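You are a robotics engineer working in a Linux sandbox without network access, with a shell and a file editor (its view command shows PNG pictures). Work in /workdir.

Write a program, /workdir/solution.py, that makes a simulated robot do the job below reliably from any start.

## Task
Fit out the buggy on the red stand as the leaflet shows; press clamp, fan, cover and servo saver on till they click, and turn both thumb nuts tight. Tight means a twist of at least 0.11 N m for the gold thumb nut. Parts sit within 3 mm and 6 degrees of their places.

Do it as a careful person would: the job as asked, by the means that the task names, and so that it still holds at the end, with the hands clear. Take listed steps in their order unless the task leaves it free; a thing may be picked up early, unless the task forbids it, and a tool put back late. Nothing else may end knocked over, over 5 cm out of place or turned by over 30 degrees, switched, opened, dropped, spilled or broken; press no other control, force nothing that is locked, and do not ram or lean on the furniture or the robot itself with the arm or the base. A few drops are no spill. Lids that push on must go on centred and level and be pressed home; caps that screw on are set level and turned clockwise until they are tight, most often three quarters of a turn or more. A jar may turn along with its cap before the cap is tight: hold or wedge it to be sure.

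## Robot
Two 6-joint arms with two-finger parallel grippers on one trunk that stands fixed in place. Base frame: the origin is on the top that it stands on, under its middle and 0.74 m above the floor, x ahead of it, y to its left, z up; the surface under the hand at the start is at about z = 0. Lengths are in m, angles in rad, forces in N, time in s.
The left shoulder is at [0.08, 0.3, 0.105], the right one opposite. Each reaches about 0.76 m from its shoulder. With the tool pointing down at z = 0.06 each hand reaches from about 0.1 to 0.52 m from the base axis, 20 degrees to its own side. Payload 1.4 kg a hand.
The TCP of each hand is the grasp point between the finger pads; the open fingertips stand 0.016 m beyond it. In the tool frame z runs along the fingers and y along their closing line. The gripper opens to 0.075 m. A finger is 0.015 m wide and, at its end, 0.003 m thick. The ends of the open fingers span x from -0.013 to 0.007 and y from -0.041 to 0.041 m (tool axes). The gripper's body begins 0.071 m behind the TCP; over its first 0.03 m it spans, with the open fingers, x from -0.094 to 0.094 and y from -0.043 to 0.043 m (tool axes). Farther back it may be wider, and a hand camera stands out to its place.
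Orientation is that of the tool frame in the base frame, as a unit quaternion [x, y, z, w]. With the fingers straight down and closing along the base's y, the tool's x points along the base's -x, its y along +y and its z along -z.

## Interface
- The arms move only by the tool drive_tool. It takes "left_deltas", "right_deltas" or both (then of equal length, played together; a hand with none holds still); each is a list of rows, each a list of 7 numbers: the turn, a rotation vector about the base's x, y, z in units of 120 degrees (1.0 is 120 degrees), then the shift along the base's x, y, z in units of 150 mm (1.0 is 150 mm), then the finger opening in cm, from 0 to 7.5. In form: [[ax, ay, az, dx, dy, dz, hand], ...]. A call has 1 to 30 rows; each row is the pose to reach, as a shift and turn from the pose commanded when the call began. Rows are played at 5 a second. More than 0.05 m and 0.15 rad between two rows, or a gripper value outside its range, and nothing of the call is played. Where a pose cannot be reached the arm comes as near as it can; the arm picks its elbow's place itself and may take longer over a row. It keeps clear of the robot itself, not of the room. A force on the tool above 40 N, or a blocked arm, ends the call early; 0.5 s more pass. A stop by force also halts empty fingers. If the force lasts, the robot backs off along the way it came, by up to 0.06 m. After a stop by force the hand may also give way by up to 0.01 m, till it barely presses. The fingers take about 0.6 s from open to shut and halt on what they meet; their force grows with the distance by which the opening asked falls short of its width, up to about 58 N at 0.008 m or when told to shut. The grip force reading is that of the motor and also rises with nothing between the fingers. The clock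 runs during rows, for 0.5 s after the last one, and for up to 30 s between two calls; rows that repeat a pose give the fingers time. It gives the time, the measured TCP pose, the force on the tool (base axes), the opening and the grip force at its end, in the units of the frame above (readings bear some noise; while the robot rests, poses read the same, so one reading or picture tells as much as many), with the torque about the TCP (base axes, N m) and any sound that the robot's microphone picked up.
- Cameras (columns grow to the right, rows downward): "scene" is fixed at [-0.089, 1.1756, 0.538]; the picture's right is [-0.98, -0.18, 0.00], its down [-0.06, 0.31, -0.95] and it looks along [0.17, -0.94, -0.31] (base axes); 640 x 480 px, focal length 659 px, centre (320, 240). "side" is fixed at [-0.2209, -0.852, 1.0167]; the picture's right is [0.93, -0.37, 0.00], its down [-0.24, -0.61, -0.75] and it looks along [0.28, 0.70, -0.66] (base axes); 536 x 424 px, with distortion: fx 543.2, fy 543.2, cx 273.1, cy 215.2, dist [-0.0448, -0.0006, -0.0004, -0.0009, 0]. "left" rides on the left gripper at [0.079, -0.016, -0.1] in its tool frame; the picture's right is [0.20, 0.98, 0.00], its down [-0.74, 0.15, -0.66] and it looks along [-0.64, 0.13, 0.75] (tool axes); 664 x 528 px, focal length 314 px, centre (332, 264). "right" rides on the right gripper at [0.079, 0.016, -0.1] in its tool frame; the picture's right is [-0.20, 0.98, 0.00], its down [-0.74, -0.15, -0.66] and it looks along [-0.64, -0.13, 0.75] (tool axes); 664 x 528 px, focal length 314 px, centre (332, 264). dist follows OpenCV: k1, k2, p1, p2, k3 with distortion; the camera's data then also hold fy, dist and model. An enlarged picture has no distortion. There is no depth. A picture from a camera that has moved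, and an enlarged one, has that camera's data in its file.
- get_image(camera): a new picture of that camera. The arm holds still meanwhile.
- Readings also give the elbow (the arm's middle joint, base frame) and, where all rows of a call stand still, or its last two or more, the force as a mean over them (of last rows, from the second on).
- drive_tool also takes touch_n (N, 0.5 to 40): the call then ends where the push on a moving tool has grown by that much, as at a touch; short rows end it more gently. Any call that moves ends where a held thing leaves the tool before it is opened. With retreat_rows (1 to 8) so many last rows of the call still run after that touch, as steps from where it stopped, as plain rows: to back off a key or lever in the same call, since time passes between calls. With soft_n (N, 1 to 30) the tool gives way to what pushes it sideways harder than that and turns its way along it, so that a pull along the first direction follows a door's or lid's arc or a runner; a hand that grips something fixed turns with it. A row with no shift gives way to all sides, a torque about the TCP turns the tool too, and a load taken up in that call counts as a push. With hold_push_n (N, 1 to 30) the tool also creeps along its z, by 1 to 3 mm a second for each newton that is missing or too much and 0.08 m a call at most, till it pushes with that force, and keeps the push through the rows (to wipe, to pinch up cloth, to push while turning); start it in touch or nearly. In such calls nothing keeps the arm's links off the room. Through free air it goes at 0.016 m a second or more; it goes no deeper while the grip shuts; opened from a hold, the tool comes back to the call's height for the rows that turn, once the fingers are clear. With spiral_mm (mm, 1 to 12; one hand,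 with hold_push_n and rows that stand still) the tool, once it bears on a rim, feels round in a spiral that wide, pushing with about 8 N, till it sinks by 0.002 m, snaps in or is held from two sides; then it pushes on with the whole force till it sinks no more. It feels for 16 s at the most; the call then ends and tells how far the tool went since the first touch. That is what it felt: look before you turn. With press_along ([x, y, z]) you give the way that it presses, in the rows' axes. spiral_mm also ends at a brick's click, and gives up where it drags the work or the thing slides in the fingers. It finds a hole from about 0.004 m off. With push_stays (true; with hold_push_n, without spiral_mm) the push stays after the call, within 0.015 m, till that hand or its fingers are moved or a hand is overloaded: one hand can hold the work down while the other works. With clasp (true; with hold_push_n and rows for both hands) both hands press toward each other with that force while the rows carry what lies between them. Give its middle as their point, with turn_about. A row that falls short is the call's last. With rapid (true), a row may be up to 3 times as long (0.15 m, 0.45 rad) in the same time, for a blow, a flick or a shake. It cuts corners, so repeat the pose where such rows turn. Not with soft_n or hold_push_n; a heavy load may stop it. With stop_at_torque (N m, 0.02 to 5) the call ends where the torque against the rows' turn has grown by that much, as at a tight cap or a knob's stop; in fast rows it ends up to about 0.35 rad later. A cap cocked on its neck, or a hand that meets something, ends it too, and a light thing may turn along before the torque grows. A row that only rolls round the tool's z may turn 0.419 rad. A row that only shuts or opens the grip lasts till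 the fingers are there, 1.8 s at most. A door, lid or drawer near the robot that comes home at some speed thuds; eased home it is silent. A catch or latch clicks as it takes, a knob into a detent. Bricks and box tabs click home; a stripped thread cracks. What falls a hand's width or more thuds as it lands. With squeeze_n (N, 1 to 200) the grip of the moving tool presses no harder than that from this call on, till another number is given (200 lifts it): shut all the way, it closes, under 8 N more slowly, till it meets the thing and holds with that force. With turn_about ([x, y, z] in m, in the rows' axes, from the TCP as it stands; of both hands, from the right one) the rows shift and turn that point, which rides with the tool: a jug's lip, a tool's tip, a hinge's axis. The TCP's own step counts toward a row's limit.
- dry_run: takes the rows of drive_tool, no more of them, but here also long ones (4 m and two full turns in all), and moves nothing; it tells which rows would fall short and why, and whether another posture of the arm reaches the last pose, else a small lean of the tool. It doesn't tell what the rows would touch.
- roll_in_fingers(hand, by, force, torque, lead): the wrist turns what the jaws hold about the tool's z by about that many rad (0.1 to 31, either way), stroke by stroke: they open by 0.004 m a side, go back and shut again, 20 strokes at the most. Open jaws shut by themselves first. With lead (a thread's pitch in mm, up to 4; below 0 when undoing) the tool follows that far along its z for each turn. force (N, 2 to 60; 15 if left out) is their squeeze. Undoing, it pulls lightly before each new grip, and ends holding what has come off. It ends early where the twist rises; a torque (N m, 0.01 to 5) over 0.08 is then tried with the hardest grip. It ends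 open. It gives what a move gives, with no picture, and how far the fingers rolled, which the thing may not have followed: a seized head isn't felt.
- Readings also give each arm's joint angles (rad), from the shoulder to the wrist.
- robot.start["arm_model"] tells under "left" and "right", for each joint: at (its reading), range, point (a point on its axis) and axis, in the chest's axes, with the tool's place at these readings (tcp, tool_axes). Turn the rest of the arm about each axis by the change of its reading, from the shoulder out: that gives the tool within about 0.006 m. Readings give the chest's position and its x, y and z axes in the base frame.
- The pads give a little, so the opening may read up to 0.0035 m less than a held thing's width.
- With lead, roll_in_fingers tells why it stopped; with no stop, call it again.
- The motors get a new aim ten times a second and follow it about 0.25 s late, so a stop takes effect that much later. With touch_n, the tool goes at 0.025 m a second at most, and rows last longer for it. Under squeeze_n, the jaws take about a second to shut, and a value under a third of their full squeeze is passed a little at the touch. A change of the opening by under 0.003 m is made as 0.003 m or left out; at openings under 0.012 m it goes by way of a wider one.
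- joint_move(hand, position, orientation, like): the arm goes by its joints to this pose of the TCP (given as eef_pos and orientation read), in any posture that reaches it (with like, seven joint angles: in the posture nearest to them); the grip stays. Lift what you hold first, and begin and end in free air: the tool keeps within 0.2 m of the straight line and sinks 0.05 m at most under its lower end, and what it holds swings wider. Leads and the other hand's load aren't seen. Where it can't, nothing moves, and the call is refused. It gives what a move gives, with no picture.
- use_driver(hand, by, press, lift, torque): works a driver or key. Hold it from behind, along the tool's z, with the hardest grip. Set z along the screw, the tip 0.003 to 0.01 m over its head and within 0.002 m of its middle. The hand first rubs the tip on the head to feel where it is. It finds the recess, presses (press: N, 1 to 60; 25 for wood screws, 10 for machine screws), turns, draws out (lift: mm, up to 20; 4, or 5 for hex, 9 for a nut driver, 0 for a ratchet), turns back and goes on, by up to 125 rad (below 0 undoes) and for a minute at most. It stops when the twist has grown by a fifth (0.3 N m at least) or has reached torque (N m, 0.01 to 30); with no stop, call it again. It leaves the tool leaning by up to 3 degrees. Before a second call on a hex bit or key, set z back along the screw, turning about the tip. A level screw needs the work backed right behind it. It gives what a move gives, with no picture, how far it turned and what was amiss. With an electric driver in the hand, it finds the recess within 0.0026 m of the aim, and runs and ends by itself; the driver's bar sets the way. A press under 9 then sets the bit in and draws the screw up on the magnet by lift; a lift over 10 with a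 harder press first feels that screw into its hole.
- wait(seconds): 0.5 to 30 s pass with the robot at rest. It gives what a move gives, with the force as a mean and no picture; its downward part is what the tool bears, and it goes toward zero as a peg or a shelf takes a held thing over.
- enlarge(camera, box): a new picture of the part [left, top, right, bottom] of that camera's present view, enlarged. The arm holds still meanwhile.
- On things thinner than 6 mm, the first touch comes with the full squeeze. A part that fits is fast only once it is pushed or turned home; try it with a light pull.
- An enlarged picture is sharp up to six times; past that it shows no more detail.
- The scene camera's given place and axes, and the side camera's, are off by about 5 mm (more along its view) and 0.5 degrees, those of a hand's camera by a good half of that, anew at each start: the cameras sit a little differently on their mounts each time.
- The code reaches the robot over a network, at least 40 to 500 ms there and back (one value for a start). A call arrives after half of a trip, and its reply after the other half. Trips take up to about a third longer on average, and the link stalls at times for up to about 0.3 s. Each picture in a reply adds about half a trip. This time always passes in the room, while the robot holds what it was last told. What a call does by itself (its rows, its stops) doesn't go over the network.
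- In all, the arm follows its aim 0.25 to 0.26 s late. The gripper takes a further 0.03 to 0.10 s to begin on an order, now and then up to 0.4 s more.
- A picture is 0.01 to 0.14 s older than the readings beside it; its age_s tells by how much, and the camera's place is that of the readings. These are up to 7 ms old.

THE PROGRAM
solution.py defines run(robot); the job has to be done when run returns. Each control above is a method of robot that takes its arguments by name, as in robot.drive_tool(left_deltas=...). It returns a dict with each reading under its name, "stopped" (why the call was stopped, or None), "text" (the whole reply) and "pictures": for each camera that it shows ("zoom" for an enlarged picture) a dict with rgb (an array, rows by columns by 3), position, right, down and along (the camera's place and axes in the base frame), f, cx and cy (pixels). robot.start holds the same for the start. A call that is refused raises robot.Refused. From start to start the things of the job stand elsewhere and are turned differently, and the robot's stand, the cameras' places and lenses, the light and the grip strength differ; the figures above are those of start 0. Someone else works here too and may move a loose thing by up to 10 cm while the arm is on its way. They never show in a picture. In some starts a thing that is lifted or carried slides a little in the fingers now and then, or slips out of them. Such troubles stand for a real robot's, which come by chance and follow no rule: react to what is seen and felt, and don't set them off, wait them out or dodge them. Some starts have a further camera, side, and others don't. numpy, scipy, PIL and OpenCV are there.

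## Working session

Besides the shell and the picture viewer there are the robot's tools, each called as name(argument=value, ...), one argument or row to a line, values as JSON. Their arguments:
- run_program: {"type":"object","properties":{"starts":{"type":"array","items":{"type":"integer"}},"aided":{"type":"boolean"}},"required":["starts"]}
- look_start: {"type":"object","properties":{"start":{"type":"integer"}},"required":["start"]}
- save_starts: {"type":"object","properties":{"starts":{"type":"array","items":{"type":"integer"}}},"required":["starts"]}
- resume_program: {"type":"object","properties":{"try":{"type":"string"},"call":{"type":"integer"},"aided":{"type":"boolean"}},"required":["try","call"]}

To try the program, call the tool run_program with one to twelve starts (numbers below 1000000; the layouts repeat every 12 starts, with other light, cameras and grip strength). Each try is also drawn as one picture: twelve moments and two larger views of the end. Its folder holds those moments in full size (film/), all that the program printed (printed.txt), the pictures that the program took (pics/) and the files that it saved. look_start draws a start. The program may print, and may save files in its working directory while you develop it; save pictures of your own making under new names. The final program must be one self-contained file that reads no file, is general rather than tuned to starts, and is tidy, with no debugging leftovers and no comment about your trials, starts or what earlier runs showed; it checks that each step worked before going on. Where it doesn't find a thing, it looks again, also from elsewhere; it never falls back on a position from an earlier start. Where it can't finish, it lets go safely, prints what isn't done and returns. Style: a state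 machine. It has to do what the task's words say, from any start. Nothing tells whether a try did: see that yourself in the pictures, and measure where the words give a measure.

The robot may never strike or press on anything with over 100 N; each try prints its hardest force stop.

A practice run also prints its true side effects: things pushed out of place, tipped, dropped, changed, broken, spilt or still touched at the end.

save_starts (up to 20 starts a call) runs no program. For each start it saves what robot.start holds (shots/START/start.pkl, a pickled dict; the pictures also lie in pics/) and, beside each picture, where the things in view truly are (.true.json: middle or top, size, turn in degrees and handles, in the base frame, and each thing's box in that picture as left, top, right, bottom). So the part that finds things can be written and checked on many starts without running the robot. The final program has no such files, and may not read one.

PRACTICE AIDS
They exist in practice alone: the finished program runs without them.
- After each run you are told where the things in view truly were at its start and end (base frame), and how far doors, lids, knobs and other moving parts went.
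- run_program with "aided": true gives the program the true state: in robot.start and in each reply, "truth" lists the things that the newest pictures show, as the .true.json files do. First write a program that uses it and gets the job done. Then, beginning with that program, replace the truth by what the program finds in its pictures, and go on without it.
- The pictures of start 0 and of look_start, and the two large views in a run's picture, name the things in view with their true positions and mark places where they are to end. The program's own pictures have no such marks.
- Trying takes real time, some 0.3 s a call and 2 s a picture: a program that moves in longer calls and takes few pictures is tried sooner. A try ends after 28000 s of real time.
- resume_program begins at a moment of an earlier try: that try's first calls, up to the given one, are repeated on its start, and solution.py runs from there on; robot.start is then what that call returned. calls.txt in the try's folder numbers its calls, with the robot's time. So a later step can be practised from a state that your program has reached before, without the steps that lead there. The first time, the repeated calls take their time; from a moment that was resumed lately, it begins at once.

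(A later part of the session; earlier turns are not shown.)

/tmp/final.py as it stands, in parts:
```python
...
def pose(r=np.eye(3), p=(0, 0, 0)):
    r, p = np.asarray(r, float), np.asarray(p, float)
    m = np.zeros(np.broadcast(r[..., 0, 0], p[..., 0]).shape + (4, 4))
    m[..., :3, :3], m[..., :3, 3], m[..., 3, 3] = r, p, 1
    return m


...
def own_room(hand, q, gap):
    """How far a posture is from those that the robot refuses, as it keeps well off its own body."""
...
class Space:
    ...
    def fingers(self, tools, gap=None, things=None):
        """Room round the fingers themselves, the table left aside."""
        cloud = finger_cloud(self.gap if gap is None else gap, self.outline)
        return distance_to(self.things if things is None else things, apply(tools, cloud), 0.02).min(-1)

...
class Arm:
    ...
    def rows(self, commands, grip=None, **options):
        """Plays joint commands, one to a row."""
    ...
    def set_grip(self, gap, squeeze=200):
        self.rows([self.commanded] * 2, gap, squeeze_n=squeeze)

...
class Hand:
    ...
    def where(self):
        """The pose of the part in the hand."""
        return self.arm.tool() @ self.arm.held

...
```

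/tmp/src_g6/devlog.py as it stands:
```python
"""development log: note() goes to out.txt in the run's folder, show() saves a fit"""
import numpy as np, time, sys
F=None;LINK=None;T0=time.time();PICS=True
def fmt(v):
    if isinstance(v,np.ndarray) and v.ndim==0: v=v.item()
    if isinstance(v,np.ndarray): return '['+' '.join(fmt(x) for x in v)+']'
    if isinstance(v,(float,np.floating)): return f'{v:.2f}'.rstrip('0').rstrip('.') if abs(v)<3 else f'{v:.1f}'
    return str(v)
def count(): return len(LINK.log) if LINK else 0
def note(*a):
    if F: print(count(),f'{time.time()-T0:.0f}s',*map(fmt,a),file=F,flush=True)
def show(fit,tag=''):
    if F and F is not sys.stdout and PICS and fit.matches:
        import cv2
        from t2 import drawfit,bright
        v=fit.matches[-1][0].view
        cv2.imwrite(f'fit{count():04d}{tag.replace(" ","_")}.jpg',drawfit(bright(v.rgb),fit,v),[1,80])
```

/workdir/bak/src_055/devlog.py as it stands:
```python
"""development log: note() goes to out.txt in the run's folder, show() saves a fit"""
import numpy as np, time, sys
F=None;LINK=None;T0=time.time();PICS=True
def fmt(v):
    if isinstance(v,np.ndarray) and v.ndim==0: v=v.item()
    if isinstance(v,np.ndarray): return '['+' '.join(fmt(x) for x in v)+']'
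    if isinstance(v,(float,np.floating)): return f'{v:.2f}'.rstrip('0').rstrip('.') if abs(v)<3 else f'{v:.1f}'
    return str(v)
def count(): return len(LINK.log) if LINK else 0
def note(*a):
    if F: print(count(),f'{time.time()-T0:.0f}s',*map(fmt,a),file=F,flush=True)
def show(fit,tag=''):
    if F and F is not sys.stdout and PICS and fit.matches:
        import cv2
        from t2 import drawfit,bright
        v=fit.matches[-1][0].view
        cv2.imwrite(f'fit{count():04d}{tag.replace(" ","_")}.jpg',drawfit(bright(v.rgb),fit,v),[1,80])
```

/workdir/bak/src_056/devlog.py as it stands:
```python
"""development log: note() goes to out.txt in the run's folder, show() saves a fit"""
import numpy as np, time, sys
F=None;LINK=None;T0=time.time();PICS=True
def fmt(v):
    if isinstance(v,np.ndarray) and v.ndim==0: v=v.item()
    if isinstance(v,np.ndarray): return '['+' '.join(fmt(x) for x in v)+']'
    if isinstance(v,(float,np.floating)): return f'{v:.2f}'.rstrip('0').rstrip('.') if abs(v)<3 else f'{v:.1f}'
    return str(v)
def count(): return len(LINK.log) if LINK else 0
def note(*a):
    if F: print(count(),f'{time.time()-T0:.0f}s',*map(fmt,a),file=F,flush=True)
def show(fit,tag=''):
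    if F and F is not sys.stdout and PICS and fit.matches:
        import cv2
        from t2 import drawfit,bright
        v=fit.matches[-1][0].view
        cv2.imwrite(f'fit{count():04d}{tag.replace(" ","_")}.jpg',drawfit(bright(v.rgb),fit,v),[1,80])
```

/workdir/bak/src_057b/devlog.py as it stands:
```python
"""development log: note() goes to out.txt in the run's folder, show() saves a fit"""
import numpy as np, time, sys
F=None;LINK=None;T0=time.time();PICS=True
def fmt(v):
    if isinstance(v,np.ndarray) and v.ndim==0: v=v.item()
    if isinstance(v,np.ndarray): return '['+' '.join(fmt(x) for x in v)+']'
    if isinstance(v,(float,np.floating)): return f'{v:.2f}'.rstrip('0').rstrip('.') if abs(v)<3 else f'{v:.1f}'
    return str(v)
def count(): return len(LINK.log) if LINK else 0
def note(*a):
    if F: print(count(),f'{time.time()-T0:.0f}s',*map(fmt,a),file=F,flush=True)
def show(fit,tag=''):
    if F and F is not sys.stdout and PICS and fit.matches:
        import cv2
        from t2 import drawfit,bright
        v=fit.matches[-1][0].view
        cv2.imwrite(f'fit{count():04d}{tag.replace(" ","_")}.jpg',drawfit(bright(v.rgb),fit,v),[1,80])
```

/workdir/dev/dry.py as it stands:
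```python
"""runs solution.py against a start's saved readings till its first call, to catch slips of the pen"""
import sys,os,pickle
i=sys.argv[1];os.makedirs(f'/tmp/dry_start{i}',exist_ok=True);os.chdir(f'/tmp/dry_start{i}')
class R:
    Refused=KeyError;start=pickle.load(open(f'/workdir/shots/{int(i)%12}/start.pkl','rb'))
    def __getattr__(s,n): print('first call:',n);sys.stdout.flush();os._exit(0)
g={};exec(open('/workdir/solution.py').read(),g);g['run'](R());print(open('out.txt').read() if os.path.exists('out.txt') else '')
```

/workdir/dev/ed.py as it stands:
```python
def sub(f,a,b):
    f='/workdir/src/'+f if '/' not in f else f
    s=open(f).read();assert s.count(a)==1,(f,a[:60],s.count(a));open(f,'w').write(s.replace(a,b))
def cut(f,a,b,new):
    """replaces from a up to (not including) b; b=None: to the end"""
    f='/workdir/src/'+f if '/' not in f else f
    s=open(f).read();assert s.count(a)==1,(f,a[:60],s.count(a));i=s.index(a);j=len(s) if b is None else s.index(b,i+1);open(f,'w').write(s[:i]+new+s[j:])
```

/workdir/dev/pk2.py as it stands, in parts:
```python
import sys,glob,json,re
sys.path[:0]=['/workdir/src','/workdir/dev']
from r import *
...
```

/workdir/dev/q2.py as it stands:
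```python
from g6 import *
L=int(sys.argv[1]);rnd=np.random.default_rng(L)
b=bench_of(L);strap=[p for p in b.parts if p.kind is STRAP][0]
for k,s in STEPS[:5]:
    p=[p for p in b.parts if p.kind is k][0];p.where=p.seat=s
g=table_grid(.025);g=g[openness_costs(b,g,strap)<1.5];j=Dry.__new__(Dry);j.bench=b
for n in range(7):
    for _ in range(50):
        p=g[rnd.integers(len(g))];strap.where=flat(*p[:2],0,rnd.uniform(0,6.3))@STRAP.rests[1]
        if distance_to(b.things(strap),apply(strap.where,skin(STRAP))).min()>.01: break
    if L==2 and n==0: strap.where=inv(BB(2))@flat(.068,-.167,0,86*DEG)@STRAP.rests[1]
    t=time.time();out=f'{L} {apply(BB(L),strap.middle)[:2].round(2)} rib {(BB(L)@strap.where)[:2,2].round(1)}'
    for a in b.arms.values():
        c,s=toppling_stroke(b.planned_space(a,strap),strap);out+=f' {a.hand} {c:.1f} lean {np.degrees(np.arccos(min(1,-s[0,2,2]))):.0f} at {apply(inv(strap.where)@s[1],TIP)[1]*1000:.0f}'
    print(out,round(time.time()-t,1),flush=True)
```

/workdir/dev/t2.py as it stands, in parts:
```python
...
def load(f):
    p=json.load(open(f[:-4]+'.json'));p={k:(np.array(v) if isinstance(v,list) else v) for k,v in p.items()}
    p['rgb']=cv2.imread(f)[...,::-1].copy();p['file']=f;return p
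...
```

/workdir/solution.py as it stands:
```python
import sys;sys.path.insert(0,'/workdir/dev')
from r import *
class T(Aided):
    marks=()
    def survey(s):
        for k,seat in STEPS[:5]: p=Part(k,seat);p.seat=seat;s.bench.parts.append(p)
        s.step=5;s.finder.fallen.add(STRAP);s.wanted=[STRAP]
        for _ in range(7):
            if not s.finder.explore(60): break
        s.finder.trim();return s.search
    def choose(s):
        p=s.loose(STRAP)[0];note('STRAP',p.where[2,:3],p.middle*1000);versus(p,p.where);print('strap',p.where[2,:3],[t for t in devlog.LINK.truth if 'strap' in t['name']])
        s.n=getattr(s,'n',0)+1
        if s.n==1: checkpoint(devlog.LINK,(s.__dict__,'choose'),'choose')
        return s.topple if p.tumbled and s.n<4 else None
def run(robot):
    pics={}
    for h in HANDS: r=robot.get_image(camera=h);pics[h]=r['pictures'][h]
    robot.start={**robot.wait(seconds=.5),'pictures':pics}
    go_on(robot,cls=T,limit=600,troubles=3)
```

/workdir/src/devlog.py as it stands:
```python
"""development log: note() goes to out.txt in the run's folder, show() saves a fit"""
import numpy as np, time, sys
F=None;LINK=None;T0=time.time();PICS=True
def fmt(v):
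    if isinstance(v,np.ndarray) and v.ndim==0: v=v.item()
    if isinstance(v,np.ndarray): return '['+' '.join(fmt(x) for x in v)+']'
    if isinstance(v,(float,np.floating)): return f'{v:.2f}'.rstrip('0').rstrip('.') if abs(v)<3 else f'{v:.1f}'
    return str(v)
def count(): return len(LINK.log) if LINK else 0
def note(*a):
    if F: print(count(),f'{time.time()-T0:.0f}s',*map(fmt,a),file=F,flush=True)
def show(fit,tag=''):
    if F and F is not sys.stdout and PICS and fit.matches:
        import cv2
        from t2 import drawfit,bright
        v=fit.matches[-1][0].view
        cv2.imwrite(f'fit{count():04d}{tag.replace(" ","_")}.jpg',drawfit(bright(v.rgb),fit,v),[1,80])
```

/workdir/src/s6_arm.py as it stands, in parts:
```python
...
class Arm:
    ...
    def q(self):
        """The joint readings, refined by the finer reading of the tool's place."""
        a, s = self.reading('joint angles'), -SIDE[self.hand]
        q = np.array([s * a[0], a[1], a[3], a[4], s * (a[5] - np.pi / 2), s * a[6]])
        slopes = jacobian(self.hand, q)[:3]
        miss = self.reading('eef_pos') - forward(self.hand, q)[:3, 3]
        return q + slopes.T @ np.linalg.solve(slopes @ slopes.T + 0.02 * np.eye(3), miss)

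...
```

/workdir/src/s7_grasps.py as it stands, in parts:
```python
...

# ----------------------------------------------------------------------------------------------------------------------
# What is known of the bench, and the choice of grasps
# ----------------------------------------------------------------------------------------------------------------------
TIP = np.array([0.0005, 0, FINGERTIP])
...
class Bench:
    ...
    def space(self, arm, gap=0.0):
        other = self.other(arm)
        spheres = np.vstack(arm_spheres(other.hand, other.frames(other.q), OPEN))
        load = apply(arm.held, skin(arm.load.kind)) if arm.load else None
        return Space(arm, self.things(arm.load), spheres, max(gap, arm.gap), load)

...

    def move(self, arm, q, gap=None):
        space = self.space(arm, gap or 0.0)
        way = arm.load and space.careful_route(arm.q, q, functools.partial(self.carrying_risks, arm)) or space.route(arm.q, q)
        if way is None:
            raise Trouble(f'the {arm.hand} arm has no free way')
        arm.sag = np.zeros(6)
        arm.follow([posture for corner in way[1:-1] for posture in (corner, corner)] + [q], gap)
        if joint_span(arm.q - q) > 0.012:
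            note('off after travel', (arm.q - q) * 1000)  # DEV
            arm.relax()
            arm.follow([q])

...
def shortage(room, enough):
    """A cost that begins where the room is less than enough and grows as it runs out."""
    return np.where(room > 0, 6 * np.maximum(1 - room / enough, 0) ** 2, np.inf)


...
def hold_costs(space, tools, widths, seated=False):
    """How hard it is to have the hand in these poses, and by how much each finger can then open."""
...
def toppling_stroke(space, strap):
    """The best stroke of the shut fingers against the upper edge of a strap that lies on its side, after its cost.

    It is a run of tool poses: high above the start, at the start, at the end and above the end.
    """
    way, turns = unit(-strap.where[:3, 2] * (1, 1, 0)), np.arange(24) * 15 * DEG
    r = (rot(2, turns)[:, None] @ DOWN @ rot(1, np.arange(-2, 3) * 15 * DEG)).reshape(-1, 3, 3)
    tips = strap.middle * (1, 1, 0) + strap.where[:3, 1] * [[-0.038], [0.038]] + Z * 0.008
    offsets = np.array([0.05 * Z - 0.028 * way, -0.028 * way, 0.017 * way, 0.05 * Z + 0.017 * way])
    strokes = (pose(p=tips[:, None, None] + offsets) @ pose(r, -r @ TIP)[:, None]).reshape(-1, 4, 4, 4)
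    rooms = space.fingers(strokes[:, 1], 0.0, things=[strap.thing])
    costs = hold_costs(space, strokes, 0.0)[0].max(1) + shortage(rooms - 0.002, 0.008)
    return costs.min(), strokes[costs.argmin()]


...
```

```bash
cd /workdir && grep -n "STRAP" -B3 -A12 runs/059_start182/out.txt | cut -c1-170 | tail -70; ls runs/059_start182/pics/*.png | tail -6; tail -22 runs/059_start182/calls.txt | tr '\n' ';'
```

```text
167-103 177s    cand servo_saver 0.38 0.29 178 FALSE
168-103 177s identified 0.25 servo saver
169-103 177s missing ['cover', 'servo saver']
170:103 177s STRAP [-0.93 0 -0.37] [-200.5 -210.7 7.7]
171-103 177s    truth strap at [-202.0 -212.0 8.0] yaw -94.0 tilt 110 | error [1.56 1.73 -0.42] 0.59
172-104 178s CHECKPOINT choose
173-104 178s TOPPLE right 5.4
174-107 182s part strap 0.97 795 [-0.78 -0.76 -1.23] [0.82 -0.08 0.05]
175-115 187s buggy right 0.85 362 [1.56 -1.84 0.96 0.8 -1.18 -3.4]
176-115 188s part strap 0.94 473 [5.6 0.85 -0.81] [0.4 0.04 -0.04]
177-115 188s    cand strap 0.91 0.94 473 TURNED [2.21 0.85] 112
178-115 188s part strap 0.61 275 [-66.7 2.22 0.16] [0.01 -0 0.93]
179-115 188s    cand strap 0.87 0.61 275 FALSE
180-115 188s identified 0.83 strap
181:115 188s STRAP [-0.93 0 -0.37] [-200.8 -217.1 7.7]
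182-115 188s    truth strap at [-203.0 -218.0 8.0] yaw -89.0 tilt 110 | error [2.2 1.27 -0.42] 0.12
183-115 189s TOPPLE left inf
184-115 189s TROUBLE there is no way to set the strap upright
185-118 192s buggy right 0.75 352 [-0.51 0.13 -0.17 -1.96 0.61 0.39]
186-118 193s part strap 0.94 527 [1.74 2.67 -1.62] [0.45 -0.07 0.13]
187-118 193s    cand strap 0.88 0.94 527 TURNED [1.87 0.66] 112
188-118 194s part strap 0.56 462 [4.7 0.68 0.28] [-0.06 -0.01 0.07]
189-118 194s    cand strap 0.84 0.56 462 TRUE [2.09 0.79] 0
190-118 194s part strap 0.6 291 [1.42 4.7 0.17] [-0.01 -0.02 4.1]
191-118 194s    cand strap 0.77 0.6 291 TURNED [0.83 -4.6] 112
192-118 194s identified 0.81 strap
193:118 194s STRAP [-0.93 0 -0.37] [-201.1 -217.3 7.7]
194-118 194s    truth strap at [-203.0 -218.0 8.0] yaw -89.0 tilt 110 | error [1.86 1.08 -0.42] 0.08
195-118 195s TOPPLE left inf
196-118 195s TROUBLE there is no way to set the strap upright
197-121 199s buggy right 0.73 357 [0.37 -4.0 -0.22 -7.2 -0.51 -4.9]
198-121 200s part strap 0.82 507 [-7.3 0.89 -0.45] [0.43 0.06 0.86]
199-121 200s    cand strap 0.75 0.82 507 TURNED [1.69 2.36] 112
200-121 201s part strap 0.56 518 [10.6 -2.47 1.18] [0.78 -0.05 1.98]
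201-121 201s    cand strap 0.67 0.56 518 TURNED [17.6 -6.9] 112
202-121 202s part strap 0.62 594 [-2.02 0.77 -0.01] [0 0 0.72]
203-121 202s    cand strap 0.65 0.62 594 TRUE [2.45 2.77] 0
204-121 202s part strap 0.92 502 [-1.18 1.7 -1.09] [0.4 0.05 -0.03]
205-121 202s    cand strap 0.46 0.92 502 TURNED [0.69 2.37] 112
206-121 202s identified 0.65 strap
207:121 202s STRAP [-0.93 0 -0.37] [-201.3 -215.6 7.7]
208-121 202s    truth strap at [-203.0 -218.0 8.0] yaw -89.0 tilt 110 | error [1.69 2.78 -0.42] 0.06
209-121 202s END cpu 102.2 step 5
runs/059_start182/pics/692_right.png
runs/059_start182/pics/693_zoom.png
runs/059_start182/pics/695_right.png
runs/059_start182/pics/696_zoom.png
runs/059_start182/pics/698_right.png
runs/059_start182/pics/699_zoom.png
620 1534.3 s drive_tool;621 1538.3 s drive_tool;622 1538.5 s get_image;623 1538.8 s enlarge;624 1545.0 s wait;625 1549.4 s drive_tool;626 1554.8 s drive_tool;627 1555.0 s enlarge;628 1556.9 s drive_tool;629 1559.2 s drive_tool;630 1560.5 s drive_tool;631 1563.6 s drive_tool;632 1565.7 s drive_tool;633 1568.0 s drive_tool;634 1568.2 s get_image;635 1568.5 s enlarge;636 1573.9 s drive_tool;637 1574.1 s get_image;638 1574.4 s enlarge;639 1581.5 s drive_tool;640 1581.7 s get_image;641 1582.0 s enlarge;
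```

```bash
cd /workdir && cat > /tmp/e.py <<'E'
import sys;sys.path.insert(0,'/workdir/dev')
from ed import cut
cut('s7_grasps.py',"    tips = strap.middle * (1, 1, 0)","\n\n# ------","""    tips, best = strap.middle * (1, 1, 0) + strap.where[:3, 1] * [[-0.038], [0.038]] + Z * 0.013, (np.inf, None)
    for length, doubt in ((0.035, 0), (0.026, 2), (0.018, 5)):
        offsets = np.array([0.045 * Z - 0.022 * way, -0.022 * way, length * way, 0.045 * Z + length * way])
        strokes = (pose(p=tips[:, None, None] + offsets) @ pose(r, -r @ TIP)[:, None]).reshape(-1, 4, 4, 4)
        rooms = space.fingers(strokes[:, 1], 0.0, things=[strap.thing])
        costs = hold_costs(space, strokes, 0.0)[0].max(1) + shortage(rooms - 0.002, 0.008) + doubt
        best = min(best, (costs.min(), strokes[costs.argmin()]), key=lambda choice: choice[0])
    return best
""")
E
python /tmp/e.py; grep -n "def toppling_stroke" -A20 src/s7_grasps.py; cd dev; python q2.py 2 | head -3
```

```text
334:def toppling_stroke(space, strap):
335-    """The best stroke of the shut fingers against the upper edge of a strap that lies on its side, after its cost.
336-
337-    It is a run of tool poses: high above the start, at the start, at the end and above the end.
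338-    """
339-    way, turns = unit(-strap.where[:3, 2] * (1, 1, 0)), np.arange(24) * 15 * DEG
340-    r = (rot(2, turns)[:, None] @ DOWN @ rot(1, np.arange(-2, 3) * 15 * DEG)).reshape(-1, 3, 3)
341-    tips, best = strap.middle * (1, 1, 0) + strap.where[:3, 1] * [[-0.038], [0.038]] + Z * 0.013, (np.inf, None)
342-    for length, doubt in ((0.035, 0), (0.026, 2), (0.018, 5)):
343-        offsets = np.array([0.045 * Z - 0.022 * way, -0.022 * way, length * way, 0.045 * Z + length * way])
344-        strokes = (pose(p=tips[:, None, None] + offsets) @ pose(r, -r @ TIP)[:, None]).reshape(-1, 4, 4, 4)
345-        rooms = space.fingers(strokes[:, 1], 0.0, things=[strap.thing])
346-        costs = hold_costs(space, strokes, 0.0)[0].max(1) + shortage(rooms - 0.002, 0.008) + doubt
347-        best = min(best, (costs.min(), strokes[costs.argmin()]), key=lambda choice: choice[0])
348-    return best
349-
350-
351-# ----------------------------------------------------------------------------------------------------------------------
352-# Moves: straight to the goal, or by way of a free place on the table for another grasp or the other arm
353-# ----------------------------------------------------------------------------------------------------------------------
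354-STAGING_COST, WORST_HOLD = 2.0, 6.0
Traceback (most recent call last):
  File "/workdir/dev/q2.py", line 14, in <module>
    c,s=toppling_stroke(b.planned_space(a,strap),strap);out+=f' {a.hand} {c:.1f} lean {np.degrees(np.arccos(min(1,-s[0,2,2]))):.0f} at {apply(inv(strap.where)@s[1],TIP)[1]*1000:.0f}'
                                                                                                                   ~^^^^^^^
TypeError: 'NoneType' object is not subscriptable
```

resume_program(
  try="057_start182",
  call=517,
  aided=true,
)

```text
start 182: the program ran to its end; ended at 1546 s after 112 calls; force stops 0; side effects: none; picture: runs/060_start182/film.png
truly, at the start (base frame, m): silver buggy motor middle [0.51, -0.198, 0.018], turned 6.0 degrees; orange speed controller middle [0.37, 0.212, 0.012], turned -88.0 degrees; purple receiver middle [0.411, 0.029, 0.008], turned -6.0 degrees; red banded servo middle [0.305, 0.271, 0.021], turned 104.0 degrees; long stick pack middle [0.249, -0.122, 0.012], turned 34.0 degrees; blue battery strap middle [0.235, -0.237, 0.007], turned -17.0 degrees; red finned motor clamp middle [0.372, -0.17, 0.013], turned 90.0 degrees; black cooling fan middle [0.296, 0.189, 0.006], turned 7.0 degrees; clear receiver cover middle [0.362, 0.132, 0.01], turned -166.0 degrees; white servo saver middle [0.12, -0.069, 0.006], turned -152.0 degrees; gold thumb nut middle [0.061, -0.07, 0.006], turned -77.0 degrees; gold thumb nut middle [0.044, 0.109, 0.006], turned 3.0 degrees; club address label middle [0.45, -0.358, 0.075], turned -90.0 degrees; label feeder middle [0.476, -0.358, 0.038], turned -90.0 degrees; front right buggy wheel middle [0.357, 0.175, 0.062], turned to -0.0 degrees (shut 0.0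, open 360.0); boxed shocks middle [0.292, -0.32, 0.011], turned -90.0 degrees
truly, at the end (base frame, m): silver buggy motor middle [0.304, -0.024, 0.063], turned 0.0 degrees; orange speed controller middle [0.302, 0.028, 0.055], turned 90.0 degrees; purple receiver middle [0.302, 0.076, 0.051], turned -91.0 degrees; red banded servo middle [0.119, 0.061, 0.021], turned -70.0 degrees; long stick pack middle [0.249, -0.122, 0.012], turned 34.0 degrees; blue battery strap middle [0.068, -0.167, 0.008], turned 176.0 degrees; red finned motor clamp middle [0.3, -0.023, 0.077], turned 90.0 degrees; black cooling fan middle [0.302, 0.028, 0.069], turned 0.0 degrees; clear receiver cover middle [0.362, 0.132, 0.01], turned -166.0 degrees; white servo saver middle [0.12, -0.069, 0.006], turned -152.0 degrees; gold thumb nut middle [0.061, -0.07, 0.006], turned -77.0 degrees; gold thumb nut middle [0.044, 0.109, 0.006], turned 3.0 degrees; rear left buggy wheel middle [0.183, -0.085, 0.062], turned to -0.0 degrees (shut 0.0, open 360.0); boxed motor middle [0.195, -0.32, 0.02], turned -90.0 degrees; buggy chassis middle [0.27, 0.054, 0.076], turned -90.0 degrees; boxed servo middle [0.192, -0.398, 0.013], turned -90.0 degrees
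truly, parts that move: front right buggy wheel turns from 0 (shut) to 360 (open) degrees: -0 at the start, -0 to -0 on the way, -0 at the end; brown spares carton left bottom flap turns from 90 (shut) to 0 (open) degrees: 0 at the start, 0 to 0 on the way, 0 at the end; brown spares carton left wall turns from 90 (shut) to 0 (open) degrees: 2 at the start, 2 to 2 on the way, 2 at the end; brown spares carton front bottom flap turns from 90 (shut) to 0 (open) degrees: 0 at the start, 0 to 0 on the way, 0 at the end; front left buggy wheel turns from 0 (shut) to 360 (open) degrees: -0 at the start, -0 to -0 on the way, -0 at the end; rear right buggy wheel turns from 0 (shut) to 360 (open) degrees: -0 at the start, -0 to -0 on the way, -0 at the end; rear left buggy wheel turns from 0 (shut) to 360 (open) degrees: -0 at the start, -0 to -0 on the way, -0 at the end
strap [-0.9285  0.     -0.3714] [{'name': 'blue battery strap', 'centre': [0.068, -0.167, 0.008], 'size': [0.178, 0.02, 0.014], 'yaw': 176.0, 'tilt': 110, 'foot_top_z': [-0.004, 0.02]}]
 1546 s: setback, as the right arm stopped: a pose was out of reach
```

```bash
cd /workdir && tail -12 runs/060_start182/out.txt | cut -c1-260; grep -n "def own_room" -A22 src/s5_planning.py; grep -n "def body" -A16 src/s5_planning.py; grep -n "def route" -A40 src/s5_planning.py
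```

```text
  File "/workdir/src/s11_job.py", line 21, in run
    state = self.attempt(state)
  File "/workdir/dev/r.py", line 58, in attempt
    s.resumed=0;return super().attempt(state)
                       ~~~~~~~~~~~~~~~^^^^^^^
  File "/workdir/src/s11_job.py", line 25, in attempt
    return state()
  File "/workdir/src/s11_job.py", line 304, in recover
    hand.let_go(self.holds[0].gap)
                ~~~~~~~~~~^^^
TypeError: 'NoneType' object is not subscriptable
109 176s END cpu 84.8 step 5
59:def own_room(hand, q, gap):
60-    """How far a posture is from those that the robot refuses, as it keeps well off its own body."""
61-    frames = link_frames(hand, q)
62-    upper, _, wrist, _, palm, _ = arm_spheres(hand, frames, 0)
63-    fingers = placed(frames[6], np.pad(finger_cloud(gap, FINGER_EDGES), ((0, 0), (0, 1))))
64-    spheres = np.concatenate([wrist - (0, 0, 0, 0.011), palm - (0, 0, 0, 0.005), fingers + (0, 0, 0, 0.001)], -2)
65-    return np.minimum((distance_to(KEEP_OUT, spheres[..., :3]) - spheres[..., 3]).min(-1),
66-                      sphere_gap(spheres, np.concatenate([upper, placed(frames[0], SHOULDER)], -2)))
67-
68-
69-class Space:
70-    """Tells how much room an arm has in given postures, with its fingers and what they hold."""
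71-
72-    def __init__(self, arm, things, other, gap, load=None):
73-        self.arm, self.things, self.other, self.gap, self.outline = arm, things, other, gap, FINGER_POINTS
74-        self.load = None if load is None else np.c_[load, np.zeros(len(load))]
75-
76-    def room(self, spheres):
77-        distance = distance_to(self.things, spheres[..., :3])
78-        distance[distance > 0.99 * FIELD_REACH] = 1
79-        return (np.minimum(distance, spheres[..., 2]) - spheres[..., 3]).min(-1)
80-
81-    def body(self, q, frames=None):
81:    def body(self, q, frames=None):
82-        """Room round the arm up to the palm; the links are known less well and count as thicker."""
83-        frames = frames or self.arm.frames(q)
84-        upper, fore, wrist, neck, palm, fingers = arm_spheres(self.arm.hand, frames, self.gap)
85-        ahead = ((frames[4] - frames[0])[..., :3, 3] * frames[0][..., :3, 0]).sum(-1)
86-        links, outer = np.concatenate([fore, wrist, neck], -2), np.concatenate([palm, fingers], -2)
87-        gaps = [self.room(palm), self.room(links) - 0.006, self.room(upper[..., 2:, :]) - 0.006,
88-                1.5 * (own_room(self.arm.hand, q, self.gap) - self.arm.shyness), sphere_gap(outer, upper),
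89-                sphere_gap(outer, fore) - 0.004, sphere_gap(np.concatenate([upper, links, outer], -2), self.other) - 0.02,
90-                ahead - 0.03]
91-        return np.min(gaps, 0)
92-
93-    def fingers(self, tools, gap=None, things=None):
94-        """Room round the fingers themselves, the table left aside."""
95-        cloud = finger_cloud(self.gap if gap is None else gap, self.outline)
96-        return distance_to(self.things if things is None else things, apply(tools, cloud), 0.02).min(-1)
97-
114:    def route(self, start, goal):
115-        """Postures that lead from start to goal with as much room as is easily had; None if there is no way."""
116-        ends = list(zip((start, goal), self.all(np.array([start, goal]))))
117-        if self.clear_way(start, goal, ends, 0.022):
118-            return [start, goal]
119-        for margin, tries in ((0.022, 150), (0.014, 250), (0.008, 800)):
120-            way = self.joined([self.climbs(q, ends, margin) for q in (start, goal)], ends, margin, tries)
121-            if way:
122-                return self.shortened(way, ends, margin)
123-        return None
124-
125-    def climbs(self, q, ends, margin):
126-        """The ways from a posture straight up to several heights, as far as they are free."""
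127-        ways = [[q]]
128-        for higher, reach in zip(*self.arm.solve(pose(p=Z * [[0.03], [0.07], [0.12]]) @ self.arm.tool(q))):
129-            if reach < 0.01 or not self.clear_way(ways[-1][-1], higher, ends, margin):
130-                break
131-            ways.append(ways[-1] + [higher])
132-        return ways
133-
134-    def joined(self, trees, ends, margin, tries):
135-        """Grows two trees of ways till they meet."""
136-        for out, back in sorted(itertools.product(*trees), key=lambda pair: len(pair[0] + pair[1])):
137-            if self.clear_way(out[-1], back[-1], ends, margin):
138-                return out + back[::-1]
139-        (start, _), (goal, _) = ends
140-        random = np.random.default_rng(tries)
141-        for count in range(tries):
142-            grown, other = trees[count % 2], trees[1 - count % 2]
143-            centre = grown[random.integers(len(grown))][-1] if count % 3 else start + random.random() * (goal - start)
144-            aim = centre + (0, -0.15, 0, 0, 0, 0) + random.normal(size=6) * random.uniform(0.05, 0.3 + count / 600)
145-            aim = np.clip(aim, LOWER + 0.02, UPPER - 0.02)
146-            branch = min(grown, key=lambda path: joint_span(path[-1] - aim))
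147-            if self.all(aim[None])[0] < margin or not self.clear_way(branch[-1], aim, ends, margin):
148-                continue
149-            grown.append(branch + [aim])
150-            for path in sorted(other, key=lambda path: joint_span(path[-1] - aim))[:2]:
151-                if self.clear_way(aim, path[-1], ends, margin):
152-                    way = grown[-1] + path[::-1]
153-                    return way[::-1] if count % 2 else way
154-        return None
```

```bash
cd /workdir && grep -n "TOPPLE" -A6 runs/060_start182/out.txt | cut -c1-300; cd dev; python - <<'E'
from r import *
L=pickle.load(open('/workdir/runs/060_start182/log.pkl','rb'))
for c in L[-6:]:
    r=c['r'];rows=c['args'].get('right_deltas')
    print(c['n'],c['name'],rows and (len(rows),rows[0][-1]),r.get('right_opening'),r.get('right_eef_pos'))
    if 'right_eef_pos' in r:
        a=Arm.__new__(Arm);a.link=types.SimpleNamespace(state=r);a.hand='right';print('   own',own_room('right',a.q[None],a.gap),own_room('right',a.q[None],.012))
E
```

```text
158:104 172s TOPPLE right 9.4
159-105 173s off after travel [-6.4 12.5 -37.2 11.5 -12.0 -5.1]
160-108 175s    REACH : row 21 (row 21: the arm would meet the robot's body; short by 0.007 m and 0.0 rad)
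161-109 176s TROUBLE the right arm stopped: a pose was out of reach
162-Traceback (most recent call last):
163-  File "/workdir/dev/r.py", line 81, in go_on
164-    try: job.run(getattr(job,name))
104 wait None 0.0749 [0.2227, -0.5057, 0.3811]
   own [0.049] [0.049]
105 drive_tool None 0.0749 [0.2226, -0.5057, 0.3812]
   own [0.049] [0.049]
106 joint_move None 0.0749 [0.2226, -0.5057, 0.3812]
   own [0.049] [0.049]
107 drive_tool None 0.0749 [0.2226, -0.5057, 0.3812]
   own [0.049] [0.049]
108 drive_tool (21, 3.0) 0.0304 [0.0292, -0.1364, 0.0791]
   own [0.0213] [0.0257]
109 joint_move None 0.0304 [0.0297, -0.1365, 0.0793]
   own [0.0215] [0.0261]
```

```bash
cd /workdir && cat > /tmp/e.py <<'E'
import sys;sys.path.insert(0,'/workdir/dev')
from ed import sub
sub('s7_grasps.py',"""    def move(self, arm, q, gap=None):
        space = self.space(arm, gap or 0.0)
""","""    def move(self, arm, q, gap=None):
        \"\"\"The robot judges a move by the opening that the fingers have at its start, so near its body they narrow first.\"\"\"
        if gap is not None and gap < arm.gap - 0.003 and own_room(arm.hand, q[None], arm.gap)[0] < 0.015:
            arm.set_grip(gap)
        space = self.space(arm, gap or 0.0)
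""")
E
python /tmp/e.py; sed -i "s/        s.step=5;/        s.holds=[types.SimpleNamespace(gap=.03)];s.step=5;/" solution.py; grep -n "s.holds" solution.py
```

```text
7:        s.holds=[types.SimpleNamespace(gap=.03)];s.step=5;s.finder.fallen.add(STRAP);s.wanted=[STRAP]
```

resume_program(
  try="057_start182",
  call=517,
  aided=true,
)

```text
start 182: the program ran to its end; ended at 1541 s after 106 calls; force stops 0; side effects: none; picture: runs/061_start182/film.png
truly, at the start (base frame, m): silver buggy motor middle [0.51, -0.198, 0.018], turned 6.0 degrees; orange speed controller middle [0.37, 0.212, 0.012], turned -88.0 degrees; purple receiver middle [0.411, 0.029, 0.008], turned -6.0 degrees; red banded servo middle [0.305, 0.271, 0.021], turned 104.0 degrees; long stick pack middle [0.249, -0.122, 0.012], turned 34.0 degrees; blue battery strap middle [0.235, -0.237, 0.007], turned -17.0 degrees; red finned motor clamp middle [0.372, -0.17, 0.013], turned 90.0 degrees; black cooling fan middle [0.296, 0.189, 0.006], turned 7.0 degrees; clear receiver cover middle [0.362, 0.132, 0.01], turned -166.0 degrees; white servo saver middle [0.12, -0.069, 0.006], turned -152.0 degrees; gold thumb nut middle [0.061, -0.07, 0.006], turned -77.0 degrees; gold thumb nut middle [0.044, 0.109, 0.006], turned 3.0 degrees; club address label middle [0.45, -0.358, 0.075], turned -90.0 degrees; label feeder middle [0.476, -0.358, 0.038], turned -90.0 degrees; front right buggy wheel middle [0.357, 0.175, 0.062], turned to -0.0 degrees (shut 0.0, open 360.0); boxed shocks middle [0.292, -0.32, 0.011], turned -90.0 degrees
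truly, at the end (base frame, m): silver buggy motor middle [0.304, -0.024, 0.063], turned 0.0 degrees; orange speed controller middle [0.302, 0.028, 0.055], turned 90.0 degrees; purple receiver middle [0.302, 0.076, 0.051], turned -91.0 degrees; red banded servo middle [0.119, 0.061, 0.021], turned -70.0 degrees; long stick pack middle [0.249, -0.122, 0.012], turned 34.0 degrees; blue battery strap middle [0.068, -0.167, 0.008], turned 176.0 degrees; red finned motor clamp middle [0.3, -0.023, 0.077], turned 90.0 degrees; black cooling fan middle [0.302, 0.028, 0.069], turned 0.0 degrees; white servo saver middle [0.12, -0.069, 0.006], turned -152.0 degrees; gold thumb nut middle [0.061, -0.07, 0.006], turned -77.0 degrees; gold thumb nut middle [0.044, 0.109, 0.006], turned 3.0 degrees; rear right buggy wheel middle [0.357, -0.085, 0.062], turned to -0.0 degrees (shut 0.0, open 360.0); buggy leaflet middle [0.595, 0.103, 0.133], turned -97.0 degrees; buggy chassis middle [0.27, 0.054, 0.076], turned -90.0 degrees; front right buggy wheel middle [0.357, 0.175, 0.062], turned to -0.0 degrees (shut 0.0, open 360.0); rear left buggy wheel middle [0.183, -0.085, 0.062], turned to -0.0 degrees (shut 0.0, open 360.0)
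truly, parts that move: front right buggy wheel turns from 0 (shut) to 360 (open) degrees: -0 at the start, -0 to -0 on the way, -0 at the end; brown spares carton left bottom flap turns from 90 (shut) to 0 (open) degrees: 0 at the start, 0 to 0 on the way, 0 at the end; brown spares carton left wall turns from 90 (shut) to 0 (open) degrees: 2 at the start, 2 to 2 on the way, 2 at the end; brown spares carton front bottom flap turns from 90 (shut) to 0 (open) degrees: 0 at the start, 0 to 0 on the way, 0 at the end; front left buggy wheel turns from 0 (shut) to 360 (open) degrees: -0 at the start, -0 to -0 on the way, -0 at the end; rear right buggy wheel turns from 0 (shut) to 360 (open) degrees: -0 at the start, -0 to -0 on the way, -0 at the end; rear left buggy wheel turns from 0 (shut) to 360 (open) degrees: -0 at the start, -0 to -0 on the way, -0 at the end
strap [0. 0. 1.] [{'name': 'blue battery strap', 'centre': [0.068, -0.167, 0.008], 'size': [0.178, 0.02, 0.014], 'yaw': 176.0, 'tilt': 110, 'foot_top_z': [-0.004, 0.02]}]
```

```bash
cd /workdir && grep -n "guess strap" -A12 runs/061_start182/out.txt | cut -c1-150 | head -50; grep -n "guess strap" -A8 runs/060_start182/out.txt | cut -c1-150 | head -12
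```

```text
70:80 124s guess strap 0.55 [-202.8 -213.9]
71-83 127s buggy right 0.79 282 [0 -2.81 -0.49 -3.7 5.2 -2.52]
72-83 128s part strap 0.94 573 [2.03 2.87 -1.98] [0.54 -0.07 -0.07]
73-83 128s    cand strap 0.89 0.94 573 TURNED [1.56 1.44] 112
74-83 129s part strap 0.59 545 [1.03 2.63 0.93] [-0.03 0.01 0.2]
75-83 129s    cand strap 0.87 0.59 545 TRUE [1.99 1.29] 1
76-83 129s part strap 0.94 572 [3.2 1.35 -1.98] [0.54 -0.08 1.02]
77-83 129s    cand strap 0.84 0.94 572 TURNED [1.56 1.44] 112
78-83 129s part strap 0.94 573 [2.25 3.4 -1.97] [0.54 -0.07 -0.63]
79-83 129s    cand strap 0.73 0.94 573 TURNED [1.56 1.44] 112
80-83 129s identified 0.55 strap
81-83 129s guess pack 0.5 [-19.9 -165.3]
82-86 133s buggy right 0.7 416 [1.02 -0.12 0.09 1.71 0.97 -4.1]
61:81 115s guess strap 0.65 [-203.7 -213.8]
62-84 119s buggy right 0.76 252 [-1.07 0.33 0.77 5.3 0.17 0.77]
63-84 119s part strap 0.93 546 [0.47 2.1 -0.24] [0.44 0.11 0.22]
64-84 120s    cand strap 0.83 0.93 546 TURNED [0.51 0.45] 112
65-84 120s part strap 0.52 479 [0.18 -1.93 0.08] [-0.04 -0.01 -0.9]
66-84 120s    cand strap 0.76 0.52 479 TURNED [0.05 -4.4] 112
67-84 121s part strap 0.58 476 [26.3 -1.25 0.92] [-0.09 0.01 -0.66]
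68-84 121s    cand strap 0.74 0.58 476 TRUE [1.38 0.76] 0
69-84 121s part strap 0.93 546 [2.15 2.23 -0.24] [0.44 0.11 -0.63]
```

```bash
cd /workdir && sed -i "s/^class T(Aided):/Finder.was_bare=lambda s,p:True\nclass T(Aided):/" solution.py
```

```text
(no output)
```

resume_program(
  try="057_start182",
  call=517,
  aided=true,
)

```text
start 182: the program ran to its end; ended at 1535 s after 114 calls; force stops 0; side effects: none; picture: runs/062_start182/film.png
truly, at the start (base frame, m): silver buggy motor middle [0.51, -0.198, 0.018], turned 6.0 degrees; orange speed controller middle [0.37, 0.212, 0.012], turned -88.0 degrees; purple receiver middle [0.411, 0.029, 0.008], turned -6.0 degrees; red banded servo middle [0.305, 0.271, 0.021], turned 104.0 degrees; long stick pack middle [0.249, -0.122, 0.012], turned 34.0 degrees; blue battery strap middle [0.235, -0.237, 0.007], turned -17.0 degrees; red finned motor clamp middle [0.372, -0.17, 0.013], turned 90.0 degrees; black cooling fan middle [0.296, 0.189, 0.006], turned 7.0 degrees; clear receiver cover middle [0.362, 0.132, 0.01], turned -166.0 degrees; white servo saver middle [0.12, -0.069, 0.006], turned -152.0 degrees; gold thumb nut middle [0.061, -0.07, 0.006], turned -77.0 degrees; gold thumb nut middle [0.044, 0.109, 0.006], turned 3.0 degrees; club address label middle [0.45, -0.358, 0.075], turned -90.0 degrees; label feeder middle [0.476, -0.358, 0.038], turned -90.0 degrees; front right buggy wheel middle [0.357, 0.175, 0.062], turned to -0.0 degrees (shut 0.0, open 360.0); boxed shocks middle [0.292, -0.32, 0.011], turned -90.0 degrees
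truly, at the end (base frame, m): silver buggy motor middle [0.304, -0.024, 0.063], turned 0.0 degrees; orange speed controller middle [0.302, 0.028, 0.055], turned 90.0 degrees; purple receiver middle [0.302, 0.076, 0.051], turned -91.0 degrees; red banded servo middle [0.119, 0.061, 0.021], turned -70.0 degrees; long stick pack middle [0.249, -0.122, 0.012], turned 34.0 degrees; blue battery strap middle [0.068, -0.167, 0.008], turned 176.0 degrees; red finned motor clamp middle [0.3, -0.023, 0.077], turned 90.0 degrees; black cooling fan middle [0.302, 0.028, 0.069], turned 0.0 degrees; white servo saver middle [0.12, -0.069, 0.006], turned -152.0 degrees; gold thumb nut middle [0.061, -0.07, 0.006], turned -77.0 degrees; gold thumb nut middle [0.044, 0.109, 0.006], turned 3.0 degrees; rear left buggy wheel middle [0.183, -0.085, 0.062], turned to -0.0 degrees (shut 0.0, open 360.0); buggy chassis middle [0.27, 0.054, 0.076], turned -90.0 degrees; boxed motor middle [0.195, -0.32, 0.02], turned -90.0 degrees; rear right buggy wheel middle [0.357, -0.085, 0.062], turned to -0.0 degrees (shut 0.0, open 360.0); front left buggy wheel middle [0.183, 0.175, 0.062], turned to -0.0 degrees (shut 0.0, open 360.0)
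truly, parts that move: front right buggy wheel turns from 0 (shut) to 360 (open) degrees: -0 at the start, -0 to -0 on the way, -0 at the end; brown spares carton left bottom flap turns from 90 (shut) to 0 (open) degrees: 0 at the start, 0 to 0 on the way, 0 at the end; brown spares carton left wall turns from 90 (shut) to 0 (open) degrees: 2 at the start, 2 to 2 on the way, 2 at the end; brown spares carton front bottom flap turns from 90 (shut) to 0 (open) degrees: 0 at the start, 0 to 0 on the way, 0 at the end; front left buggy wheel turns from 0 (shut) to 360 (open) degrees: -0 at the start, -0 to -0 on the way, -0 at the end; rear right buggy wheel turns from 0 (shut) to 360 (open) degrees: -0 at the start, -0 to -0 on the way, -0 at the end; rear left buggy wheel turns from 0 (shut) to 360 (open) degrees: -0 at the start, -0 to -0 on the way, -0 at the end; door lever turns from 0 (shut) to 40 (open) degrees: -0 at the start, -0 to -0 on the way, -0 at the end
strap [-0.9285  0.     -0.3714] [{'name': 'blue battery strap', 'centre': [0.068, -0.167, 0.008], 'size': [0.178, 0.02, 0.014], 'yaw': 176.0, 'tilt': 110, 'foot_top_z': [-0.004, 0.02]}]
 1517 s: setback, as there is no way to set the strap upright
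strap [-0.9285  0.     -0.3714] [{'name': 'blue battery strap', 'centre': [0.068, -0.167, 0.008], 'size': [0.178, 0.02, 0.014], 'yaw': 176.0, 'tilt': 110, 'foot_top_z': [-0.004, 0.02]}]
 1522 s: setback, as there is no way to set the strap upright
strap [-0.9285  0.     -0.3714] [{'name': 'blue battery strap', 'centre': [0.068, -0.167, 0.008], 'size': [0.178, 0.02, 0.014], 'yaw': 176.0, 'tilt': 110, 'foot_top_z': [-0.004, 0.02]}]
 1528 s: setback, as there is no way to set the strap upright
strap [-0.9285  0.     -0.3714] [{'name': 'blue battery strap', 'centre': [0.068, -0.167, 0.008], 'size': [0.178, 0.02, 0.014], 'yaw': 176.0, 'tilt': 110, 'foot_top_z': [-0.004, 0.02]}]
```

```bash
cd /workdir && sed -i 's/DOWN @ rot(1, np.arange(-2, 3) \* 15 \* DEG)).reshape(-1, 3, 3)/DOWN @ rot(1, np.arange(-3, 4) * 14 * DEG)).reshape(-1, 3, 3)/' src/s7_grasps.py && grep -c "np.arange(-3, 4) \* 14" src/s7_grasps.py && python dev/build.py solution.py && python dev/dry.py 3 && cp -r src bak/src_063 && cp solution.py bak/solution_063.py; diff <(python - <<'E'
print(open('/workdir/bak/solution_056.py').read())
E
) solution.py | grep -c '^[<>]'; sed -n 1,22p solution.py
```

```text
1
unused global COVER
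unused global _
undefined set()
3394 lines; longer than 130: []
first call: drive_tool
149
"""Fits out the buggy as the leaflet shows.

The hand cameras find the buggy and, by it, how far each arm truly is from its readings. They then find the parts on the
table. Part by part the robot plans a grasp (by way of a free place or a push with the strap where need be), looks at
the part in its fingers and at the seat, feels the part into place, presses it on or screws it tight, and checks it.
The state machine is the class Job at the end of this file.
"""
import contextlib
import copy
import functools
import itertools
import types

import cv2
import numpy as np
from scipy import ndimage, stats
from scipy.sparse import csgraph, csr_matrix
from scipy.spatial import ConvexHull
from scipy.spatial.transform import Rotation

# ----------------------------------------------------------------------------------------------------------------------
# Poses (4 x 4 matrices; most functions also take stacks of them)
```

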